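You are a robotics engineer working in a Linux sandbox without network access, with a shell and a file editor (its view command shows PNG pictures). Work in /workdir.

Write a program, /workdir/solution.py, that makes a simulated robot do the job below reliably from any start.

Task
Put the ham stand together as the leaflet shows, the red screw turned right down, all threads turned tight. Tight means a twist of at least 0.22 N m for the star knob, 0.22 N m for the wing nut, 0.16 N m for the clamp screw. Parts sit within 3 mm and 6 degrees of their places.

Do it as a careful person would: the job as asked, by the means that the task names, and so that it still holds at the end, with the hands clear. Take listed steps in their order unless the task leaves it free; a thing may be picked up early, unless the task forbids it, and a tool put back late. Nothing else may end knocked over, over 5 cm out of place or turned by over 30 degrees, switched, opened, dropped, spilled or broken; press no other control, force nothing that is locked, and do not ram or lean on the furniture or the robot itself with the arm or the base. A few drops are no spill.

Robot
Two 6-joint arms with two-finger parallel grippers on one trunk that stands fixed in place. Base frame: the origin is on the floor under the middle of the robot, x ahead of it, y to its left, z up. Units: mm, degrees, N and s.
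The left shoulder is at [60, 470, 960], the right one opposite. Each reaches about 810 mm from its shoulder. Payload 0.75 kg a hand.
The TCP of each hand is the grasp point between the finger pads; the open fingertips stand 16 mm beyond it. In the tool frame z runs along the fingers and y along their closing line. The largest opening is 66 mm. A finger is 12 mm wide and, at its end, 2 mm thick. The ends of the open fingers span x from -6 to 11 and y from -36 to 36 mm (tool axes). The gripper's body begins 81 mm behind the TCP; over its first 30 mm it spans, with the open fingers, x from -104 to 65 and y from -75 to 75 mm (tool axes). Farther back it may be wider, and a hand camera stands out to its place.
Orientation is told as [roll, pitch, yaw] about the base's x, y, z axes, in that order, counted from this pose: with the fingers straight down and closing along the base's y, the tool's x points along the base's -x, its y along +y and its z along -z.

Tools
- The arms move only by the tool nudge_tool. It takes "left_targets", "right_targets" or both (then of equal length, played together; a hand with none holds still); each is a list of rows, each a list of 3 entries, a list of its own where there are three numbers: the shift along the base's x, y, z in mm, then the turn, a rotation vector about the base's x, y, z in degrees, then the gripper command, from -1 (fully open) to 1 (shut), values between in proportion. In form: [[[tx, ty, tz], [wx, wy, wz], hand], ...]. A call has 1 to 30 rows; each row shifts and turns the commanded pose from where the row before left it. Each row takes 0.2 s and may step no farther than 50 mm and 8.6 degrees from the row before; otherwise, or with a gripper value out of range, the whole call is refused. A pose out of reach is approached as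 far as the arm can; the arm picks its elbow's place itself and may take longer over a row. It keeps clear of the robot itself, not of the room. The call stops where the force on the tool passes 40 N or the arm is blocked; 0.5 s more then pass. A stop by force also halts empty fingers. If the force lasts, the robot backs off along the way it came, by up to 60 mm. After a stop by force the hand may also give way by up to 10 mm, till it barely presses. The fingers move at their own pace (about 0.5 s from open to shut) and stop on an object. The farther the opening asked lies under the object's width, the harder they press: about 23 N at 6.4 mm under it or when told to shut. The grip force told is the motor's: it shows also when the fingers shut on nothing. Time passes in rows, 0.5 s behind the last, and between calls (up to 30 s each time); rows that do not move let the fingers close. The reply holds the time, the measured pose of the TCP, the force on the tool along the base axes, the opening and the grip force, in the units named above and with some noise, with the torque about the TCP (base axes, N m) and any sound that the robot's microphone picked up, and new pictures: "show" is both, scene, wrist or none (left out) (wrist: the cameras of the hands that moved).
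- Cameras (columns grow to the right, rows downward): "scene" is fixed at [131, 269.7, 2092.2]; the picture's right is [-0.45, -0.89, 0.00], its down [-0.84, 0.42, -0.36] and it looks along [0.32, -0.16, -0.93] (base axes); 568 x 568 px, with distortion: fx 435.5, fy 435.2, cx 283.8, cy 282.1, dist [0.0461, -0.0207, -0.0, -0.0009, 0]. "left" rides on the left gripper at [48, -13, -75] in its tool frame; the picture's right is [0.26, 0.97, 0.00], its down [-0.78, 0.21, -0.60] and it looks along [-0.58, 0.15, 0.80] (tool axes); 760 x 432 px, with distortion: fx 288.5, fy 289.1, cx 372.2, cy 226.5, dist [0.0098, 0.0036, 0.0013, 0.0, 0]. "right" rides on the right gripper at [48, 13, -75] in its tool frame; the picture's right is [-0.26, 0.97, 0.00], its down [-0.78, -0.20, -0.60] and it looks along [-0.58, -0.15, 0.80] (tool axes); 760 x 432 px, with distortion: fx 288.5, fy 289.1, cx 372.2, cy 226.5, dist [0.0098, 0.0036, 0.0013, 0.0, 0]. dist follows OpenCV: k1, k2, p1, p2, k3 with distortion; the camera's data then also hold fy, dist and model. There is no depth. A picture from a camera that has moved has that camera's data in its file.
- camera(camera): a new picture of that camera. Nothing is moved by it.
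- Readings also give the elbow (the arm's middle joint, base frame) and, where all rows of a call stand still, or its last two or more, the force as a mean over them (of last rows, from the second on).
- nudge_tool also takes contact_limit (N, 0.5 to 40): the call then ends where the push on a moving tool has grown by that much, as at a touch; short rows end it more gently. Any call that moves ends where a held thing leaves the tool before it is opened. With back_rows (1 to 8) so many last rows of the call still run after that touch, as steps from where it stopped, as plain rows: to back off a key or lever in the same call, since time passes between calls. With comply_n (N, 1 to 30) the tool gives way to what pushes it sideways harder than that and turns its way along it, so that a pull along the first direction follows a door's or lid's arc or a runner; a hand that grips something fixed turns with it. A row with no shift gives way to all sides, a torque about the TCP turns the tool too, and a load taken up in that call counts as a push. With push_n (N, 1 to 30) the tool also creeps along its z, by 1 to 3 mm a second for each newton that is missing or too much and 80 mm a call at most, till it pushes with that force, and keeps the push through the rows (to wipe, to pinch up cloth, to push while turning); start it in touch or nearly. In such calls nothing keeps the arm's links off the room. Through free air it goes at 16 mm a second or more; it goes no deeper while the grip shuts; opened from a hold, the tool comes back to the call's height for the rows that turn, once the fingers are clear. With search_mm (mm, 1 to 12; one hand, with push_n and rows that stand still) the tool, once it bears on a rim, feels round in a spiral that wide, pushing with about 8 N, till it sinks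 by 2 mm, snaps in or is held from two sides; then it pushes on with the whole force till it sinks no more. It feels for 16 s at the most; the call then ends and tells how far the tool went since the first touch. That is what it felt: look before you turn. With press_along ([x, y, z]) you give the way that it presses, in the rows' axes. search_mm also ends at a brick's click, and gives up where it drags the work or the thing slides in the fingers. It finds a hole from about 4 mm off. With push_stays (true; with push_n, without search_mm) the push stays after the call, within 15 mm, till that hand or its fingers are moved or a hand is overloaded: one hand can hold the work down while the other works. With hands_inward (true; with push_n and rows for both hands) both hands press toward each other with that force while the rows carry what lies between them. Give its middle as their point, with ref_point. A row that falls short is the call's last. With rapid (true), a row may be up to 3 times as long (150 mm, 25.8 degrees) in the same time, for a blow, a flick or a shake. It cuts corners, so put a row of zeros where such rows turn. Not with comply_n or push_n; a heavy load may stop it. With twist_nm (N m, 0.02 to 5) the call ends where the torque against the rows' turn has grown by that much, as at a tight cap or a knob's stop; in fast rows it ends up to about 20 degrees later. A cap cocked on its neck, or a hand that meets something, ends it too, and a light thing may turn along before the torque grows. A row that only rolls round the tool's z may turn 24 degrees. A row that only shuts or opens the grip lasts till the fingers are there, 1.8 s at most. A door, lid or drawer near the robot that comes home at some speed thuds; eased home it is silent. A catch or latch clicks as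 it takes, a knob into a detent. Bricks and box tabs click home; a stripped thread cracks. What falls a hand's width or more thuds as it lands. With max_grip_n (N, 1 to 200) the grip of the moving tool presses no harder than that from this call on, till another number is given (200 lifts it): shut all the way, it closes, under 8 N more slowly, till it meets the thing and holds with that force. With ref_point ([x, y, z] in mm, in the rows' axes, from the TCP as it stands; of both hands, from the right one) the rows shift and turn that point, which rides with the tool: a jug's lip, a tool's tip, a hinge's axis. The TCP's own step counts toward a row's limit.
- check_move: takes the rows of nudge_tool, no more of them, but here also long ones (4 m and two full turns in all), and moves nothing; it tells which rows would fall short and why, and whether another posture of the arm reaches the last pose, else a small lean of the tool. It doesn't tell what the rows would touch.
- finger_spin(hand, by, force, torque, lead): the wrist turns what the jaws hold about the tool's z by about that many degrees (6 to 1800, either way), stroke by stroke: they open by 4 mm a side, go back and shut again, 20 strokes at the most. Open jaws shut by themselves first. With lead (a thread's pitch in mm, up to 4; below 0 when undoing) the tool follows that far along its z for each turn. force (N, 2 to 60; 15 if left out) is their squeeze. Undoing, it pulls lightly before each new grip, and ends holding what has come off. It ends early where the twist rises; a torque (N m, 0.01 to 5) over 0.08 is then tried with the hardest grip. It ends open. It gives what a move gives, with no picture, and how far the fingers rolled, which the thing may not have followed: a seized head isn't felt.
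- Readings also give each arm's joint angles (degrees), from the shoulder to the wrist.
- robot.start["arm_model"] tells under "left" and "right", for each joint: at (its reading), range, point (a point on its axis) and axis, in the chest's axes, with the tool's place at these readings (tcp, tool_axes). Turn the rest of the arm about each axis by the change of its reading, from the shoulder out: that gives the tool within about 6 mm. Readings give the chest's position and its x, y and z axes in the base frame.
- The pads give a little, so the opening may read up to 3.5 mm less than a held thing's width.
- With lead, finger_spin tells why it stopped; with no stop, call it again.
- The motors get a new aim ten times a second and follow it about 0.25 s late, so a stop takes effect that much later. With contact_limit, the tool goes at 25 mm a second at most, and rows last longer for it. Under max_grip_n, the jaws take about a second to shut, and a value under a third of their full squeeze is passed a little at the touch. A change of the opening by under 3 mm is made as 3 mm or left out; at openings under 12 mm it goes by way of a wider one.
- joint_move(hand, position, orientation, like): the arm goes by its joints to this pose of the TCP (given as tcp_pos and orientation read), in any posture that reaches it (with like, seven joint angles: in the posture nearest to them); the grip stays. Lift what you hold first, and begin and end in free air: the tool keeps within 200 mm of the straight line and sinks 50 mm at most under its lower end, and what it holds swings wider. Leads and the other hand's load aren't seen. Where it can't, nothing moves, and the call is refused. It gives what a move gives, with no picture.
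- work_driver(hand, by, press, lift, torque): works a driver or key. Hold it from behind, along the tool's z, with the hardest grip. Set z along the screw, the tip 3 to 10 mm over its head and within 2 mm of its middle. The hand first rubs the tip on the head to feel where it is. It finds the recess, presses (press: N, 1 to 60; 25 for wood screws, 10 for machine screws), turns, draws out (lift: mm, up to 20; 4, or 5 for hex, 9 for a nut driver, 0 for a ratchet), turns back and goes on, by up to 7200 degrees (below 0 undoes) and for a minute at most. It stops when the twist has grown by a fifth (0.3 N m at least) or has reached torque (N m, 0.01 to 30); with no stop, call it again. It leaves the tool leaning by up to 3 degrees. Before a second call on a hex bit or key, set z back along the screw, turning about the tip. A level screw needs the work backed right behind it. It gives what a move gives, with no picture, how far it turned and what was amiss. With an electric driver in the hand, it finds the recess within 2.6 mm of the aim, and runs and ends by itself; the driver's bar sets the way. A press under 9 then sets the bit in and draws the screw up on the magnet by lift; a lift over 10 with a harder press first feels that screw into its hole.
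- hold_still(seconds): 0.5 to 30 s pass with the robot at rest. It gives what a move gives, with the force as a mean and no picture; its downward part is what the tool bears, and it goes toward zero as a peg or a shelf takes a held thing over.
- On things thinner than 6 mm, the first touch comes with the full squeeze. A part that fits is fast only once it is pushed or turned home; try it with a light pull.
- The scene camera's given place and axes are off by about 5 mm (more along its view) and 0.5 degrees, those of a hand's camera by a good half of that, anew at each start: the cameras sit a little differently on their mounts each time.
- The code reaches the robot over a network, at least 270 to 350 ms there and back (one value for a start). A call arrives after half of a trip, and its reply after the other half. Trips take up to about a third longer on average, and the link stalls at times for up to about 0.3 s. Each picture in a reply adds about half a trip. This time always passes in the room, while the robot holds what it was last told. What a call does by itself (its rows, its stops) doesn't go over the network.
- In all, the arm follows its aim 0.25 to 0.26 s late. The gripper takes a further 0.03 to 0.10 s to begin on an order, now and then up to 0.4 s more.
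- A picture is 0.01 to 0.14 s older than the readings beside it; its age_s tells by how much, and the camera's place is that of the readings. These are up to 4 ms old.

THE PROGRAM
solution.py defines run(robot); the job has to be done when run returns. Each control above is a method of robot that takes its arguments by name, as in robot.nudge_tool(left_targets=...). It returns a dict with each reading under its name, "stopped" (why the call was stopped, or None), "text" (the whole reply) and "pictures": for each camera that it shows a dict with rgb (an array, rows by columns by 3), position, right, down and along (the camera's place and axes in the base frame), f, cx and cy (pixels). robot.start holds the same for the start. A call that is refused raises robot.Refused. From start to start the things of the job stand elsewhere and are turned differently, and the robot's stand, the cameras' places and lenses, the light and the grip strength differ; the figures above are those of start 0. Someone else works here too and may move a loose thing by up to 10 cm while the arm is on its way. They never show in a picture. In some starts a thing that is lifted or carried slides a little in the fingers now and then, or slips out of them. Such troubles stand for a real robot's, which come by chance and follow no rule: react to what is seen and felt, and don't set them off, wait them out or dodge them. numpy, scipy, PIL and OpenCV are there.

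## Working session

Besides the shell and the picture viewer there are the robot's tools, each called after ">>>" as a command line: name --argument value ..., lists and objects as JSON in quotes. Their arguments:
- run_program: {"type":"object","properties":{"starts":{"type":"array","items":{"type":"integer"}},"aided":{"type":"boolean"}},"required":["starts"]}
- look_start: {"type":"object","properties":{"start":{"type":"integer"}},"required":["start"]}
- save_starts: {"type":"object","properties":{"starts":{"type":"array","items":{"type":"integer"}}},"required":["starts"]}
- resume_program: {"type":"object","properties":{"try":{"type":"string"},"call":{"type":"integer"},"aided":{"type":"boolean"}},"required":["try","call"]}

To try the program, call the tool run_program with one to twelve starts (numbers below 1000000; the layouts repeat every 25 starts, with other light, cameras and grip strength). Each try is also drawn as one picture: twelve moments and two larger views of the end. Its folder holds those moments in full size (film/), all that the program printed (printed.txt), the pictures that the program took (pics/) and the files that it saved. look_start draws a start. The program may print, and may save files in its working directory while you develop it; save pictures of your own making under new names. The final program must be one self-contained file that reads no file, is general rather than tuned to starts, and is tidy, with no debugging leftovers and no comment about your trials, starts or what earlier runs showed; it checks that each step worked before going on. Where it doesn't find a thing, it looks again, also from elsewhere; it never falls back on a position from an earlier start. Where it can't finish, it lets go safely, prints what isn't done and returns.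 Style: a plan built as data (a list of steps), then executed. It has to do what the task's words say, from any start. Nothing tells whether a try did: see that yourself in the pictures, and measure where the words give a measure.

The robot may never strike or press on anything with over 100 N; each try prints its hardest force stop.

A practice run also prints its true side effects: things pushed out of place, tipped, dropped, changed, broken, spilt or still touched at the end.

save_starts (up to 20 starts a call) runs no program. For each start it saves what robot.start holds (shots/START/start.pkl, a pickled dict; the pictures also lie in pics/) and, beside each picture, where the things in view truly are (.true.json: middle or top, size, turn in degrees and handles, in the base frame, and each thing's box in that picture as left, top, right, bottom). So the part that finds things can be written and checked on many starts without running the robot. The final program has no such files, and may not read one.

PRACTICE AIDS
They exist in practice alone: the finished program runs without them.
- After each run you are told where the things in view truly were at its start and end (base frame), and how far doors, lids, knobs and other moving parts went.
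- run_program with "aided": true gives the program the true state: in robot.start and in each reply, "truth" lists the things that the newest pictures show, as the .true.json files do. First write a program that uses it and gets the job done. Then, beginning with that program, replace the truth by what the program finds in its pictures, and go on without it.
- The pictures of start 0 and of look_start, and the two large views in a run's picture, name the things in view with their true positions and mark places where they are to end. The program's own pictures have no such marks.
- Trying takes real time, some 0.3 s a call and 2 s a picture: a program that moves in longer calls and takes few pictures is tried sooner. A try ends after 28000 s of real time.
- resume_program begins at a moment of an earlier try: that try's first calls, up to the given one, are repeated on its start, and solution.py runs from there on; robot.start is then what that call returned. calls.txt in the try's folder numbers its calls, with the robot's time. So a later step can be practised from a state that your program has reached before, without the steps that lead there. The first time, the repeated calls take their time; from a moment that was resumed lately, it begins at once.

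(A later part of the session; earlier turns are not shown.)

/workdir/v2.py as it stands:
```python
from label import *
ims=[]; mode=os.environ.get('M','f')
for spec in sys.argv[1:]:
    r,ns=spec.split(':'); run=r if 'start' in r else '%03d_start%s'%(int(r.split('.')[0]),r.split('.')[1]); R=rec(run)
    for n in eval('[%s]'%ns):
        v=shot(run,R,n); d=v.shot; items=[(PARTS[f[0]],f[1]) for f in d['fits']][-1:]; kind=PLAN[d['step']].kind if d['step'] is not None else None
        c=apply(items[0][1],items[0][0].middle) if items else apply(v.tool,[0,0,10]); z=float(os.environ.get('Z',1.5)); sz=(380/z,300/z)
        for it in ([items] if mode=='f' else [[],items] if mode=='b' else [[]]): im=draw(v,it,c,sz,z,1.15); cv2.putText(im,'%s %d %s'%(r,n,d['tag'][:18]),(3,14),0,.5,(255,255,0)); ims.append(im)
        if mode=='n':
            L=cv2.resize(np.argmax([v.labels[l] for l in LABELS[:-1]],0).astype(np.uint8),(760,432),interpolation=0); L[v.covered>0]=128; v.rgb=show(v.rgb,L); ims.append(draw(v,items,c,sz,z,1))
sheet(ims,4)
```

```bash
cd /workdir && cat src/65_grasps.py
```

```text
# ---------------------------------------------------------------------------------------------
# Grasps, and chains of them that bring a part from where it lies to its seat.
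# ---------------------------------------------------------------------------------------------
@dataclass
class Pinch:
    """Where the pads meet a part: the point between them, their closing line, the width there and how poor a hold it is."""
    point: tuple
    line: tuple
    width: float
    penalty: float = 0.0
    off_seat: float = 0.0   # how much poorer it is for putting the part in
    gap: float = 13.0       # how much wider than the part the jaws are opened

    @property
    def opening(self):
        return min(self.width + self.gap, WIDEST)


NEVER = np.inf
PINCHES = {
    'ring': [Pinch((0, 0, 5.5), EY, 38), Pinch((0, 0, 7.7), EY, 38, 1), Pinch((0, 14, 5), EZ, 10, 3, 2)],
    'column': [Pinch((0, 0, 74), EY, 30, 0.5), Pinch((0, 0, 34), EY, 30)],
    'sleeve': [Pinch((0, 0, 15), EY, 18), Pinch((0, 0, 22), EY, 18, 0.5), Pinch((0, 3, 15), EZ, 30, 2, NEVER)],
    'yoke': [Pinch((0, 0, 7), EY, 26), Pinch((22, 0, 12), EY, 26, 0.5), Pinch((45, 0, 21), EY, 26, 4, NEVER),
             Pinch((0, 4, 5.5), EZ, 11, 2, 2), Pinch((45, 4, 14), EZ, 28, 4, NEVER)],
    'bar': [Pinch((0, 0, 6), EY, 26), Pinch((0, 0, 8.5), EY, 26, 0.5), Pinch((20, 0, 7), EY, 26, 1.5, 1),
            Pinch((45, 0, 7), EY, 26, 5, NEVER), Pinch((0, 6, 6), EZ, 12, 2, 2)],
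    'knob': [Pinch((0, 0, 21.5), EY, 29), Pinch((0, 0, 21.5), EX, 34, 1.5), Pinch((0, 0, 6), EY, 18, 2, NEVER)],
    'screw': [Pinch((0, 0, 38), EY, 25.5), Pinch((0, 0, 38), EX, 30, 1), Pinch((0, 0, 12), EY, 7.8, 3, NEVER)],
    'foot': [Pinch((0, 0, 20), EY, 24), Pinch((0, 0, 20), EX, 24), Pinch((0, 0, 5), EY, 44, 1),
             Pinch((24, 12, 4), EZ, 8, 4, NEVER)],
    'nut': [Pinch((0, 0, 6.5), EY, 16), Pinch((0, 5, 5), EZ, 10, 1, NEVER, gap=9), Pinch((0, 0, 15), EX, 40, 9, NEVER)],
    'cradle': [Pinch((0, 0, 31), EY, 38), Pinch((0, 0, 17), EX, 12, 2, NEVER), Pinch((0, 0, 10), EY, 12, 3, NEVER),
               Pinch((36, 11, 47), (-0.45, 0, 0.89), 5, 3, 2)],
    'dish': [Pinch((0, 0, 13), EY, 56), Pinch((22, 0, 13), EY, 56, 1), Pinch((54, 0, 13), EX, 2, 3)],
    'pin': [Pinch((0, 0, 46), EY, 12), Pinch((0, 0, 36), EY, 12)],
}
# How a part may be put down; all others upright.
RESTS = {'column': [UP, SIDE], 'yoke': [UP, SIDE], 'knob': [UP, SIDE], 'screw': [SIDE], 'cradle': [UP, SIDE], 'pin': [SIDE]}
# Parts that fall upright when they are let go tipped on an edge: the ways in which that edge may lie, and how far out.
TIPPING = {'nut': ((-30, 0, 30), 8), 'yoke': ((0,), 13), 'bar': ((0,), 13), 'foot': ((0,), 22)}
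BRUSH = 5.0             # so much of the jaws' opening may then brush the ground
PAD_MIDDLE, FINGERTIP = 2.5, 16.0
REGRASP = 7.0           # what it costs to put a part down and take it anew
HAPHAZARD = 60.0        # the same if it is not known how it will come to lie
SPOTS = ([(x, y, DECK) for x, y in ((-52, 20), (0, -55), (-52, 85), (52, 60), (0, 115), (52, -15), (-52, -15))]
         + [(-92, y, MAT_TOP) for y in (-60, -20, 20, 60, -170, 170)]
         + [(x, side * y, MAT_TOP) for x in (-75, -30, 30) for y in (270, 330, 390, 450) for side in (1, -1)])
SKEWS = [14 * np.array(steps) for steps in itertools.product(range(-2, 3), repeat=3) if norm(steps) <= 2]
ROUGH_SKIN = np.vstack([skin(HAND_BODY, 22.0), skin(fingers(40), 18.0)])
HOVER = 22.0            # how far over a seat's entry a part is brought first


@dataclass
class Grasp:
    pinch: Pinch
    hold: np.ndarray    # the tool in the part's frame
    penalty: float


@cache
def grasps(kind):
    """The ways to close the fingers on a part without touching it elsewhere."""
    shape, found, body, jaws = PARTS[kind], [], Shape(HAND_BODY), cache(lambda opening: Shape(fingers(opening)))
    for pinch, side, pitch, (depth, penalty) in itertools.product(
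            PINCHES[kind], (1, -1), np.arange(0, 360, 7.5), ((3.5, 1.2), (6.5, 0.3), (10, 0))):
        line = side * unit(np.array(pinch.line, float))
        if side < 0 and pinch.point[:2] == (0, 0) and line[2] == 0:
            continue
        along = turn(line * pitch) @ unit(np.cross(line, EY if abs(line[1]) < 0.9 else EX))
        axes = np.c_[np.cross(line, along), line, along]
        hold = pose(pinch.point - axes @ (PAD_MIDDLE, 0, FINGERTIP - depth), axes)
        part = apply(inverse(hold), shape.skin)
        touching = [(jaws(pinch.width + 2.5).distance(part), 0), (body.distance(part), 5)]
        coming = [(jaws(pinch.opening).distance(part + back * EZ), 1) for back in (10, 25)]
        if all(distance.min() > least for distance, least in touching + coming):
            found.append(Grasp(pinch, hold, pinch.penalty + penalty))
    return found


@cache
def twins(kind):
    """The motions that bring a part onto itself."""
    shape = PARTS[kind]
    turns = [spun(EZ, yaw) for yaw in np.arange(0, 360, 360 / (shape.symmetry or 24))]
    return np.array(turns + [about(shape.middle, 180 * EX) @ other for other in turns if shape.flips])


@cache
def releases(kind, upright):
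    """The poses in which a part can be let go, from the one in which it is to rest, and their penalties."""
    sides, edge = TIPPING[kind] if upright and kind in TIPPING else ((), 0)
    tips = [(np.eye(4), 0)] + [(pose(EZ) @ spun(EZ, side + half) @ about(-edge * EY, tilt * EX) @ spun(EZ, -side - half), penalty)
                               for side in sides for half in (0, 180) for tilt, penalty in ((26, 1), (32, 1.5), (38, 3.5))]
    return np.vstack([tip @ twins(kind) for tip, _ in tips]), np.repeat([penalty for _, penalty in tips], len(twins(kind)))


def resting(kind, rotation):
    """A part's pose when it is turned so and touches the ground with its middle over the origin."""
    shape = PARTS[kind]
    return pose(-rotation @ shape.middle * (1, 1, 0) - (shape.corners @ rotation[2]).min() * EZ, rotation)


def nearest_twin(kind, placement, like):
    """Of the poses that fill the same space, the one that is turned least from another."""
    poses = placement @ twins(kind)
    best = poses[np.sum(poses[:, :3, :3] * like[:3, :3], axis=(1, 2)).argmax()]
    return best if PARTS[kind].symmetry else best @ spun(EZ, heading(like[:3, 0] @ best[:3, :3]))


def displacement(kind, first, second):
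    """How far any point of a part moves from one pose to another."""
    return norm(apply(first, PARTS[kind].corners) - apply(nearest_twin(kind, second, first), PARTS[kind].corners), axis=1).max()


def squared(kind, placement):
    """A round part's pose, turned about its own axis so that its y lies level."""
    if PARTS[kind].symmetry or abs(placement[2, 2]) > 0.9995:
        return placement
    return placement @ spun(EZ, np.degrees(np.arctan2(placement[2, 1], placement[2, 0])))


def pick_risk(room, arm, tools, opening):
    return room.risk_along(arm, [tools, backed(tools, 15), backed(tools, 40), shifted(tools, 30 * EZ)], opening)


def seat_risk(room, arm, tools, opening, depth, free_fall):
    """For tools that hold a part where it is to rest: the risk of bringing it there, and how far above they let go."""
    falls = [fall for fall in (0, 3, 6, 10, 16, 25, 35, 50, 65) if fall <= free_fall]
    above = np.arange(depth + HOVER, falls[-1], -25)
    risk, best = room.risk_along(arm, [shifted(tools, up * EZ) for up in above], opening), np.full(len(tools), np.inf)
    heights = np.zeros(len(tools))
    for fall in reversed(falls):
        some, there = np.isfinite(risk), shifted(tools, fall * EZ)
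        risk[some] = np.maximum(risk[some], room.risk(arm, there[some], opening))
        total = risk + 0.5 * fall ** 0.5
        better = total < best
        total[better] += room.risk(arm, backed(there[better], 35), opening) / 2
        better = total < best
        best[better], heights[better] = total[better], fall
    return best, heights


def rough_risk(room, arm, tools, opening):
    """A quick guess at pick_risk for open ground."""
    risk = np.maximum(strain(arm.solve(tools)), strain(arm.solve(shifted(tools, 30 * EZ))))
    for relief, points, least, weight, fade in ((ground(), np.vstack(fingers(opening)), 0.9, 3, 1.5),
                                                (room.whole, np.vstack(HAND_BODY), 6, 15, 4),
                                                (room.things, ROUGH_SKIN, 9, 25, 4)):
        some = np.isfinite(risk)
        clearance = relief.clearance(tools[some], points)
        risk[some] += np.where(clearance > least, weight * np.exp(-abs(clearance) / fade), np.inf)
    return risk


@dataclass
class Pick:
    cost: float
    arm: Arm
    grasp: Grasp
    tool: np.ndarray
    opening: float
    pose: np.ndarray        # the part's, as the twin that the grasp is meant for


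@dataclass
class Drop:
    cost: float
    pose: np.ndarray        # where the part touches down
    fall: float             # how far above that it is let go
    rest: np.ndarray        # where it comes to rest
    is_seat: bool = False


class Planner:
    """Weighs the ways to bring one kind of part into the seat of a step."""

    def __init__(self, arms, room, step, seat):
        self.arms, self.room, self.step, self.seat = arms, room, step, seat
        self.grasps, self.twins, self.checked = grasps(step.kind), twins(step.kind), set()
        self.penalty = np.array([grasp.penalty for grasp in self.grasps])
        self.turns = np.array([spun(EZ, yaw) for yaw in range(0, 360, 15)]) if step.twist else self.twins
        self.seating = self.table(seat, lambda *how: seat_risk(*how, step.depth, step.free_fall)[0], self.turns).min(-1)
        self.seating += [grasp.pinch.off_seat for grasp in self.grasps]

    def table(self, placement, risk_of, turns, narrower=0):
        """Risks by arm, grasp and turn of a part that lies so."""
        tools = squared(self.step.kind, placement) @ turns @ np.array([[grasp.hold] for grasp in self.grasps])
        openings = np.array([[grasp.pinch.opening] for grasp in self.grasps]) - narrower
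        risks = np.full((len(self.arms), *tools.shape[:2]), np.inf)
        for (k, arm), opening in itertools.product(enumerate(self.arms), np.unique(openings)):
            some = (tools[..., 2, 2] < 0.05) & (openings == opening)
            if some.any():
                risks[k][some] = risk_of(self.room, arm, tools[some], opening)
        return risks

    @cached_property
    def spots(self):
        """Free places on flat ground, well apart; a shallow seat can be bridged."""
        radius, found = PARTS[self.step.kind].radius, []
        for spot in np.array(SPOTS + [(-15, RECESS_Y - 15, DECK)] * self.step.shallow, float):
            flat = np.ptp(ground().height(spot + lathe([(0.55 * radius, 0)]))) < 1
            if flat and self.are_free(shifted(self.rests, spot)).mean() > 0.3 and all(norm(spot - other) > 70 for other in found):
                found.append(spot)
        return found

    @cached_property
    def rests(self):
        kind = self.step.kind
        return np.array([resting(kind, rotation) for rotation in attitudes(kind, RESTS.get(kind, [UP]), 20)])

    def are_free(self, poses):
        points = PARTS[self.step.kind].skin
        return (self.room.things.clearance(poses, points) > 10) & (ground().clearance(poses, points) > -1)

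    @cached_property
    def placements(self):
        """Poses in which the part can rest on free, flat ground."""
        return [placement for spot in self.spots for placement in shifted(self.rests, spot)[self.are_free(shifted(self.rests, spot))]]

    def ways_via(self, placement, risk_of):
        """The risks, by arm and grasp, of putting the part down so and of taking it from there."""
        turns, penalties = releases(self.step.kind, placement[2, 2] > 0.99)
        risks = self.table(placement, risk_of, turns, BRUSH * (penalties > 0)) + penalties
        return risks.min(-1), risks[..., penalties == 0].min(-1)

    @cached_property
    def via(self):
        """The ways by all placements; they are guesses until a chain leads there."""
        return np.stack([self.ways_via(placement, rough_risk) for placement in self.placements], -1)

    def onward(self, entry):
        """What it costs to go on from each placement; entry() tells what it costs to get there."""
        while True:
            (putting, taking), held = self.via, self.seating
            for _ in range(4):
                going = (taking + (self.penalty + held)[..., None]).reshape(-1, len(self.placements))
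                lying = REGRASP + going.min(0)
                held = np.minimum(self.seating, (putting + lying).min(-1))
            chain = [np.argmin(entry() + lying)]
            for _ in range(3):
                grip = np.unravel_index(going[:, chain[-1]].argmin(), held.shape)
                if held[grip] < self.seating[grip]:
                    chain.append(np.argmin(putting[grip] + lying))
            if self.checked.issuperset(chain):
                return lying
            for k in set(chain) - self.checked:
                self.via[..., k] = self.ways_via(self.placements[k], pick_risk)
                self.checked.add(k)

    def square_pick(self, placement, risk_of, narrower, extra):
        picking = self.table(placement, risk_of, self.twins, narrower) + self.penalty[:, None] + extra
        costs = picking + np.minimum(self.seating[..., None], HAPHAZARD)
        if costs.min() > picking.min() + self.seating.min() + REGRASP and self.placements:
            lying = self.onward(lambda: (picking.min(-1)[..., None] + self.via[0]).min((0, 1)))
            costs = np.minimum(costs, picking + (self.via[0] + lying).min(-1)[..., None])
        arm, k, twin = np.unravel_index(costs.argmin(), costs.shape)
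        grasp, taken = self.grasps[k], squared(self.step.kind, placement) @ self.twins[twin]
        return Pick(costs.min(), self.arms[arm], grasp, taken @ grasp.hold, grasp.pinch.opening - narrower, taken)

    def pick(self, placement):
        """How best to take a part that lies so: squarely, else with barely open jaws, else askew for them to square it."""
        shape, best = PARTS[self.step.kind], self.square_pick(placement, pick_risk, 0, 0)

        def skew_risk(room, arm, tools, opening):
            risk, jaws = pick_risk(room, arm, tools, opening), Shape(fingers(opening))
            for k in np.nonzero(np.isfinite(risk))[0]:
                part = apply(inverse(tools[k]) @ placement, shape.skin)
                risk[k] += 0 if min(jaws.distance(part + back * EZ).min() for back in (0, 12)) > 1.5 else np.inf
            return risk

        for skew in sorted(SKEWS, key=norm):
            narrower, extra = (0, 4 + norm(skew) / 3) if skew.any() else (6, 3)
            if best.cost > self.seating.min() + REGRASP * (1 + skew.any()) + extra:
                skewed = about(apply(placement, shape.bulk), placement[:3, :3] @ skew) @ placement
                other = self.square_pick(skewed, skew_risk, narrower, extra)
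                if other.cost < best.cost:
                    best, other.pose = other, placement @ inverse(skewed) @ other.pose
        return best

    def drop(self, arm, hold, pinch, may_seat):
        """Where best to bring a part that is held so: into its seat, or to a place where it can be taken anew."""
        kind, poses = self.step.kind, self.seat @ self.turns
        risk, falls = seat_risk(self.room.lenient(), arm, poses @ hold, pinch.opening, self.step.depth, self.step.free_fall)
        k = risk.argmin()
        best = Drop(risk[k] + pinch.off_seat if may_seat else np.inf, poses[k], falls[k], poses[k], True)
        if best.cost > self.seating.min() + REGRASP and self.placements:
            ways = [releases(kind, placement[2, 2] > 0.99) for placement in self.placements]
            poses = np.vstack([squared(kind, placement) @ turns for placement, (turns, _) in zip(self.placements, ways)])
            places = np.repeat(np.arange(len(ways)), [len(turns) for turns, _ in ways])
            risk, falls = np.concatenate([penalties for _, penalties in ways]).astype(float), np.zeros(len(poses))
            for some, opening, free_fall in ((risk == 0, pinch.opening, 6), (risk > 0, pinch.opening - BRUSH, 0)):
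                more, falls[some] = seat_risk(self.room, arm, poses[some] @ hold, opening, 0, free_fall)
                risk[some] += more
            risk += self.onward(lambda: np.array([risk[places == k].min() for k in range(len(ways))]))[places]
            k = risk.argmin()
            best = min(best, Drop(risk[k], poses[k], falls[k], self.placements[places[k]]), key=lambda drop: drop.cost)
        return best if best.cost < HAPHAZARD else min(best, self.dump(arm, hold, pinch), key=lambda drop: drop.cost)

    def dump(self, arm, hold, pinch):
        """A way to put the part down as it comes, as near to its seat and as little tipped as may be."""
        kind = self.step.kind
        rotations = [aim(*how) @ hold[:3, :3].T for how in itertools.product(range(0, 360, 30), range(-60, 61, 15), (0, 45, 90, -45))]
        poses = np.array([shifted(resting(kind, rotation), spot) for spot in self.spots or SPOTS for rotation in rotations])
        risk, falls = seat_risk(self.room, arm, poses @ hold, pinch.opening, 0, 16)
        tipped = np.min([angle(poses[:, 2, :3], (twin @ np.r_[up, 0])[:3]) for up in RESTS.get(kind, [UP]) for twin in self.twins], axis=0)
        risk += HAPHAZARD + tipped / 8 + norm((poses - self.seat)[:, :3, 3], axis=1) / 60 + 30 * ~self.are_free(poses)
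        k = risk.argmin()
        return Drop(risk[k], poses[k], falls[k], poses[k])
```

```bash
cd /workdir && export OPENBLAS_NUM_THREADS=1 && rm -f view/*.png; Z=1.1 M=n python v2.py 25.147:165,166,169,156 25.132:384,385,393,165; cat lab3.py; sed -n 1,200p train.py | grep -n -i -A45 "def sample\|def batch" | head -90
```

```text
# usage: lab3.py RUN...  labels the views of dev runs (rec.pkl) into data/ ; poses kept in runs/RUN/lab.pkl
from label import *
import dev,collections
cv2.setNumThreads(1)
View.border=grad_border
def load(run,R,n):
    v=shot(run,R,n); h=v.shot['held']
    if h and v.opening>h[2]['width']-5: v.opening=max(v.opening,h[2]['width']-.5)
    return v
def pivot(v,T): return inverse(v.pose)@T
def rows_fit(rows,centre,spread,reach,gone=np.zeros(6)):
    slope=np.c_[rows[:,3:6],np.radians(np.cross(rows[:,:3]-centre,rows[:,3:6]))]; off,trust,length,blur=rows[:,6:].T; prior=np.diag(np.array(spread,float)**-2); step=np.zeros(6)
    for tol in (1,.5,.3):
        w=trust*length/10/blur**2/(1+((off-slope@step)/np.maximum(tol*reach,1.2*blur))**2); step=np.linalg.solve(slope.T@(slope*w[:,None])+prior,slope.T@(w*off)-prior@gone)
    return step
def support(kind,T,views,bl):
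    r=misfits({kind:PARTS[kind]},T,views,.8,bl)
    return float((r[:,7]/(1+(r[:,6]/(1.5*r[:,9]))**4))@(r[:,8]/r[:,9])/((r[:,8]/r[:,9]).sum()+1e-9))
def label_run(run):
    run,_,cut=run.partition(':'); R=rec(run); S=R['shots'][:int(cut or 9999)]; WB=R['WB']; N=len(S); first=next(s['no'] for s in S if not s['tag'].startswith('find_board'))
    SH={'023_start22':[(83,None),(87,(6,4,0))],'023_start10':[(73,None),(90,(-3,-27,0))],'023_start18':[(148,None)],'023_start20':[]}.get(run,[]); D={}
    for s in S:
        D[s['no']]=d=([(0,(0,0,0))]+[x for x in SH if x[0]<=s['no']])[-1][1]; s['truth']=[dict(t,centre=np.array(t['centre'])-d) for t in s['truth']] if d else []
    known=next(s for s in S if s['parts'] and s['step'] is not None); ep=collections.defaultdict(list); seg=collections.Counter(); was={}; keys=[]
    V=cache(lambda n:load(run,R,n)); V=__import__('functools').lru_cache(40)(lambda n:load(run,R,n))
    for s in S[first:]:
        if not D[s['no']]: continue
        parts=s['parts'] if s['step'] is not None else known['parts']; hid=s['held'] and s['held'][0]; tool=s['pose']@inverse(s['mount']); bel=[]
        for k,T,seated,i in parts:
            if i==hid: T=tool@inverse(s['held'][1])
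            for f in s['fits']:
                if f[0]==k and f[2] and norm(f[1][:3,3]-T[:3,3])<40 and (f[2]!='held' or i==hid): T=f[1]
            turning=seated and s['step'] is not None and k==PLAN[int(s['step'])].kind and any(f[2]=='thread' for f in s['fits']) and norm(T[:2,3]-PLAN[int(s['step'])].seat[:2,3])<15
            state=(i==hid,turning and s['no'])
            if was.get(i,state)!=state and not (was[i][1] and not turning): seg[i]+=1
            was[i]=state; bel.append((k,T,i,i==hid))
        tr=[t for t in s['truth'] if t['name'] in KIND]; used=set()
        for t in tr:
            k=KIND[t['name']]; c=np.array(t['centre'])-WB; C=[b for b in bel if b[0]==k and b[2] not in used]
            b=min(C,key=lambda b:norm(apply(b[1],PARTS[k].middle)-c),default=None)
            if b and norm(apply(b[1],PARTS[k].middle)-c)>30: b=None
            if b: used.add(b[2])
            if b and b[3]: key=('h',k,b[2],seg[b[2]])
            else:
                sig=np.r_[c,t['yaw']*(PARTS[k].symmetry>0 or t['tilt']%180>0),t['tilt']]; key=next((q for q in keys if q[1]==k and abs(wrap(np.array(q[2])-sig)).max()<1.1),None)
                if not key: key=('t',k,tuple(sig)); keys.append(key)
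            ep[key].append((s['no'],t,b and b[1]))
        for k,T,i,h in bel:
            if i not in used and sum(KIND[t['name']]==k for t in tr)<KIT[k]: ep[('h' if h else 'b',k,i,seg[i])].append((s['no'],None,T))
    for key,E in list(ep.items()):      # split holds that slid
        if key[0]=='h' and all(t for n,t,T in E):
            c=[apply(inverse(S[n]['pose']),t['centre']-WB) for n,t,T in E]; cut=[0]
            for j in range(1,len(E)):
                if norm(c[j]-np.mean(c[cut[-1]:j],0))>2.6: cut.append(j)
            if len(cut)>1:
                del ep[key]
                for a,b in zip(cut,cut[1:]+[len(E)]): ep[key+(a,)]=E[a:b]
    stand=[(BOARD,np.eye(4)),(POSTS,np.eye(4)),(FURNITURE,np.eye(4))]; items=collections.defaultdict(list); rough=collections.defaultdict(list)
    for key,E in ep.items():
        for n,t,T in E:
            if T is not None: rough[n].append((key,PARTS[key[1]],T))
    for key,E in ep.items():
        k=key[1]; sh=PARTS[k]; n,t,B=E[-1]; model={k:sh}; loose=t is None
        if key[0]=='h':
            views=[copy_view(V(n)) for n,t,T in E][:8]; cands=[]
            for v in views: v.pose=np.eye(4)
            for n,t,T in E[:8]:
                if t: X=min((nearest_twin(k,X,T) for X in truth_poses(t,WB)),key=lambda X:norm(turn_vector(inverse(X)@T)),default=T); cands.append(inverse(S[n]['pose'])@X)
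                else: cands.append(inverse(S[n]['pose'])@T)
            cands=[nearest_twin(k,X,cands[0]) for X in cands]; M=cands[0]
            for j,X in enumerate(cands[1:]): M=blend(M,X,1/(j+2))
            cands=[M,inverse(S[E[0][0]]['pose'])@E[0][2]]; bl=[]; spread=(.5,.5,.7,.7,.7,.7)
        else:
            c=apply(B,sh.middle) if loose else t['centre']-WB; ns=sorted((n for n,_,_ in E),key=lambda n:norm(S[n]['pose'][:3,3]-c)); views=[]
            for m in ns:
                loc=apply(inverse(S[m]['pose']),c)
                if loc[2]>20 and abs(loc[0])<1.3*loc[2] and -.8*loc[2]<loc[1]<.7*loc[2] and V(m).shows(apply(B if B is not None else pose(c-sh.middle),sh.corners)).mean()>.3: views.append(V(m))
                if len(views)>=7: break
            cands=[B] if loose else truth_poses(t,WB)+([shifted(B,c-apply(B,sh.middle))] if B is not None and t['tilt']%180 and abs(angle(B[:3,2],EZ)-t['tilt'])<4 else [])
            if loose and sh.symmetry and B[2,2]>.95: cands=[B@spun(EZ,a) for a in range(0,360//sh.symmetry,15)]
            bl=stand+[(s2,T) for q,s2,T in rough[ns[0]] if q!=key and q[0]!='h' and norm(T[:3,3]-c)<120]; spread=(.6,.6,.6,.8,.8,.8)
        if loose: spread=(1.5,1.5,1.5,3,3,5)
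        fits=[refine(model,X,views,spread,(2.5,1.5,1,.8) if loose else (1.5,1,.8),bl) for X in cands]
        sc=[support(k,f.pose,views,bl)+.04*(j==0 and key[0]=='h') for j,f in enumerate(fits)]; j=int(np.argmax(sc)); T=fits[j].pose
        if os.environ.get('VERB') and (sc[j]<.45 or loose) and views: print(run,key[0],k,E[0][0],E[-1][0],'loose'*loose,'%.2f'%sc[j],flush=True)
        for n,t,_ in E: items[n].append(dict(kind=k,pose=S[n]['pose']@T if key[0]=='h' else T,held=key[0]=='h',loose=loose,score=sc[j]))
    L0=known['scenery'][0]; TL=fit_rigid(LEAFLET_STAND,L0); out={}
    TL=refine({'leaflet':LEAFLET},TL,[V(n) for n in range(first,first+24,2)],(3,3,.3,.05,.05,1),(5,3,2,1.5)).pose
    board=np.eye(4); TL0=TL
    for n in range(first,N):
        if 'sweep' in S[n]['tag'] and (n%8 if S[n]['step'] is not None else n%2): continue
        if not D[n]: continue
        TL=shifted(TL0,-np.array(D[n],float)); v=copy_view(V(n)); it=items[n]; eye=v.pose[:3,3]; allb=[(PARTS[i['kind']],i['pose']) for i in it]
        near=[i for i in it if norm(i['pose'][:3,3]-eye)<330 and v.shows(apply(i['pose'],PARTS[i['kind']].corners)).any()]
        def others(i): return stand+[(PARTS[o['kind']],o['pose']) for o in near if o is not i]
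        if S[n]['step'] is not None:
            P0=v.pose; tot=np.zeros(6)
            for reach in (1.8,1):
                rows=np.vstack([misfits({i['kind']:PARTS[i['kind']]},i['pose'],[v],reach,others(i)) for i in near if not i['held']]+[misfits(STAND,board,[v],reach,[(PARTS[o['kind']],o['pose']) for o in near])])
                rows[:,8]*=np.minimum(1,(120/norm(rows[:,:3]-eye,axis=1))**2); st=rows_fit(rows,eye,(.5,.5,.5,.15,.15,.15),reach,tot); tot+=st; v.pose=inverse(shifted(about(eye,st[3:]),st[:3]))@v.pose
            for i in it:
                if i['held']: i['pose']=v.pose@inverse(P0)@i['pose']
        un=[(Shape([LEAFLET_STAND]),TL)]
        for i in near:
            sh=PARTS[i['kind']]
            if not i['held'] and norm(i['pose'][:3,3]-eye)<220: i['pose']=refine({i['kind']:sh},i['pose'],[v],(.25,.25,.25,.3,.3,.3),(1,),others(i)).pose
            if i['loose'] and (i['score']<.33 or support(i['kind'],i['pose'],[v],others(i))<.22) or i['kind']=='nut' and (i['held'] and (i['score']<(.45 if i['loose'] else .25) or v.opening<5) or i['loose'] and not i['held']): i['bad']=True; un.append((Shape([box(*zip(sh.middle-sh.radius-3,sh.middle+sh.radius+3))] if sh.radius<30 else [box(*zip(sh.low-8,sh.high+8))]),i['pose']))
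        lost=any(sum(i['kind']==k for i in it)<KIT[k] for k in KIT)
        L=render(v,[(i['kind'],PARTS[i['kind']],i['pose']) for i in it]+[('leaflet',LEAFLET,TL)],un,((-150,-660),(280,-50)) if lost else None); out[n]=dict(pose=v.pose,items=it,opening=v.opening)
        busy=S[n]['step'] is not None and PLAN[int(S[n]['step'])].kind
        if not (busy=='nut' and int(run[:3])==14 and n%3): save(f'{run}_{n:03d}',v,L)
    pickle.dump(out,open(f'runs/{run}/lab.pkl','wb'))
def copy_view(v):
    import copy; v.covered; v.clear; return copy.copy(v)
def fit_rigid(A,B):
    a,b=A.mean(0),B.mean(0); U,_,W=np.linalg.svd((B-b).T@(A-a)); Rm=U@np.diag([1,1,np.linalg.det(U@W)])@W; return pose(b-Rm@a,Rm)
if __name__=='__main__':
    for run in sys.argv[1:]: t0=time.time(); label_run(run.split('/')[-1]); print(run,int(time.time()-t0),flush=True)
124:    def sample(s,N=E('N',160),plain=False):
125-        r=s.rng; k=r.choice(17,p=s.p); i,x,y=s.spots[k][r.integers(len(s.spots[k]))]; im=cv2.imdecode(s.I[i],1); L=cv2.imdecode(s.L[i],0)
126-        def aff(x,y,sc,to,an):
127-            M=cv2.getRotationMatrix2D((float(x),float(y)),an,sc); M[:,2]+=to-np.array([x,y])
128-            if r.random()<.5: M[0]*=-1; M[0,2]+=2*to[0]
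129-            return M
130-        sc=np.exp(r.normal(.02,.17)) if r.random()<.93 or s.new[i] else r.uniform(1.3,2.2); M=aff(x,y,sc,r.uniform(N/5,N*.8,2),r.uniform(0,360) if r.random()<.6 else r.normal(0,10))
131-        im=cv2.warpAffine(im,M,(N,N),flags=cv2.INTER_CUBIC,borderMode=cv2.BORDER_REPLICATE).astype(F); L=cv2.warpAffine(L,M,(N,N),flags=cv2.INTER_NEAREST,borderValue=128)
132-        g0=im[L<128].mean()/110 if (L<128).any() else 1
133-        for _ in range(0 if plain else r.choice([0,0,0,0,1,1,2])):
134-            k=r.integers(1,13) if r.random()<.75 else 9; a,b=s.sprites[k][r.integers(len(s.sprites[k]))]; sc=np.exp(r.uniform(-.3,.6)); sc=min(sc,200/max(b.shape)); M=aff(b.shape[1]/2,b.shape[0]/2,sc,r.uniform(20,N-20,2),r.uniform(0,360))
135-            a=cv2.warpAffine(a,M,(N,N),flags=cv2.INTER_CUBIC,borderMode=cv2.BORDER_REPLICATE).astype(F)*F(g0**.5*r.uniform(.75,1.2)); al=cv2.warpAffine((b>0).astype(F),M,(N,N))
136-            if sc>1.2: al=np.clip((cv2.GaussianBlur(al,(0,0),.45*sc)-.5)*sc*1.2+.5,0,1)
137-            b=k+16*(cv2.warpAffine(((b&16)>0).astype(F),M,(N,N))>.5); m=(al>.5)&(L<128); L[m]=b[m]; im+=(a-im)*cv2.GaussianBlur(al,(0,0),.6)[...,None]
138-        if r.random()<.12 and not plain:
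139-            for _ in range(r.integers(1,3)): c=r.uniform(30,N-30,2); an=r.uniform(0,7); cv2.fillConvexPoly(L,np.array([c]+[c+400*np.array([np.cos(an+d),np.sin(an+d)]) for d in(0,r.uniform(.4,1.2))]).astype(np.int32),128)
140-        gain=cv2.resize(np.exp(r.normal(0,.08,(3,3))).astype(F),(N,N),interpolation=cv2.INTER_CUBIC)[...,None]*np.exp(r.normal(0,.02,3)+r.normal(0,.15)).astype(F)
141-        im=cv2.pow(np.maximum(im,0)/128,float(np.exp(r.normal(0,.1))))*128*gain
142-        if r.random()<.3: im=cv2.GaussianBlur(im,(0,0),r.uniform(.4,1.1))
143-        if r.random()<.5: im+=r.standard_normal((N,N,1),F)*F(r.uniform(0,5))
144-        return np.clip(im,0,255),L
145-def lossgrad(y,L):
146-    h,w,_=y.shape; Q=s2d(L[...,None]).reshape(-1,4); y=y.reshape(-1,17); n=len(y); ok=(Q<64).all(1); C=Q&15; T=np.zeros((n,17),F); ar=np.arange(n)
147-    for j in range(4): T[ar,C[:,j]]+=.25
148-    T[:,16]=((Q&16)>0).mean(1); small=((C>0)&(C!=13)&(C!=15)).any(1); lab=(L&31)[::2,::2]*((L&15)!=15)[::2,::2]
149-    edge=cv2.morphologyEx(lab,cv2.MORPH_GRADIENT,np.ones((3,3),np.uint8)).ravel()>0
150-    wt=(ok*(1+1.5*small+2.5*edge)).astype(F)/n; z=np.ascontiguousarray(y[:,:16].T); z-=z.max(0); e=np.exp(z); S=e.sum(0); g=np.empty((n,17),F); g[:,:16]=(e/S).T
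151-    g[:,16]=p=1/(1+np.exp(-np.clip(y[:,16],-30,30))); l=wt@(np.log(S)-np.einsum('ij,ji->i',T[:,:16],z)); l2=-wt@np.log(np.maximum(1-abs(p-T[:,16]),1e-6))
152-    g-=T; g*=wt[:,None]; g[:,16]*=1.5; return np.array([l,l2]),g.reshape(h,w,17)
153-def ortho(M):
154-    X=M.T if M.shape[0]>M.shape[1] else M; X=X/(np.linalg.norm(X)+1e-9)
155-    for _ in range(5): A=X@X.T; X=3.4445*X+(-4.775*A+2.0315*A@A)@X
156-    return X.T if M.shape[0]>M.shape[1] else X
157-def quant(W,step):
158-    s=max(np.sqrt((W**2).mean())*step*(1 if W.size>3000 else .5 if W.size>1000 else .2 if W.ndim>1 else .1),abs(W).max()/127,1e-6); return (np.round(W/s)*s).astype(F),s
159-if __name__=='__main__':
160-    import multiprocessing as mp
161-    out,steps,lr0=sys.argv[1],int(sys.argv[2]),float(sys.argv[3]); rng=np.random.default_rng(int(time.time())); P=pickle.load(open(sys.argv[4],'rb')) if len(sys.argv)>4 else init(rng)
162-    files=sorted(glob.glob('/workdir/data/*.jpg')); hold=E('HOLD','start27,014_start3,014_start2').split(','); D=Data([f for f in files if not any(h in f for h in hold)],rng); QS=E('Q',0.); EV=E('EV',500); NB=E('NB',12)
163-    DV=Data([f for f in files if any(h in f for h in hold)] or files[::20],np.random.default_rng(0)); VAL=[DV.sample(256,True) for _ in range(150)]; VAL=[(a.astype(np.uint8),b) for a,b in VAL]; del DV
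164-    def grads(Pq,n):
165-        U=full(Pq); G=[0*u for u in U]; L=0
166-        for j in range(n): im,lab=D.sample(E('N2',256) if j==0 else E('N',160)); y,back=net(prep(im,lab>=128),U); l,g=lossgrad(y,lab); back(g*F(1.8 if j==0 else 1),G); L+=l/NB
167-        return gather(G,Pq),L
168-    def worker(c):
169-        D.rng=np.random.default_rng(os.getpid())
```

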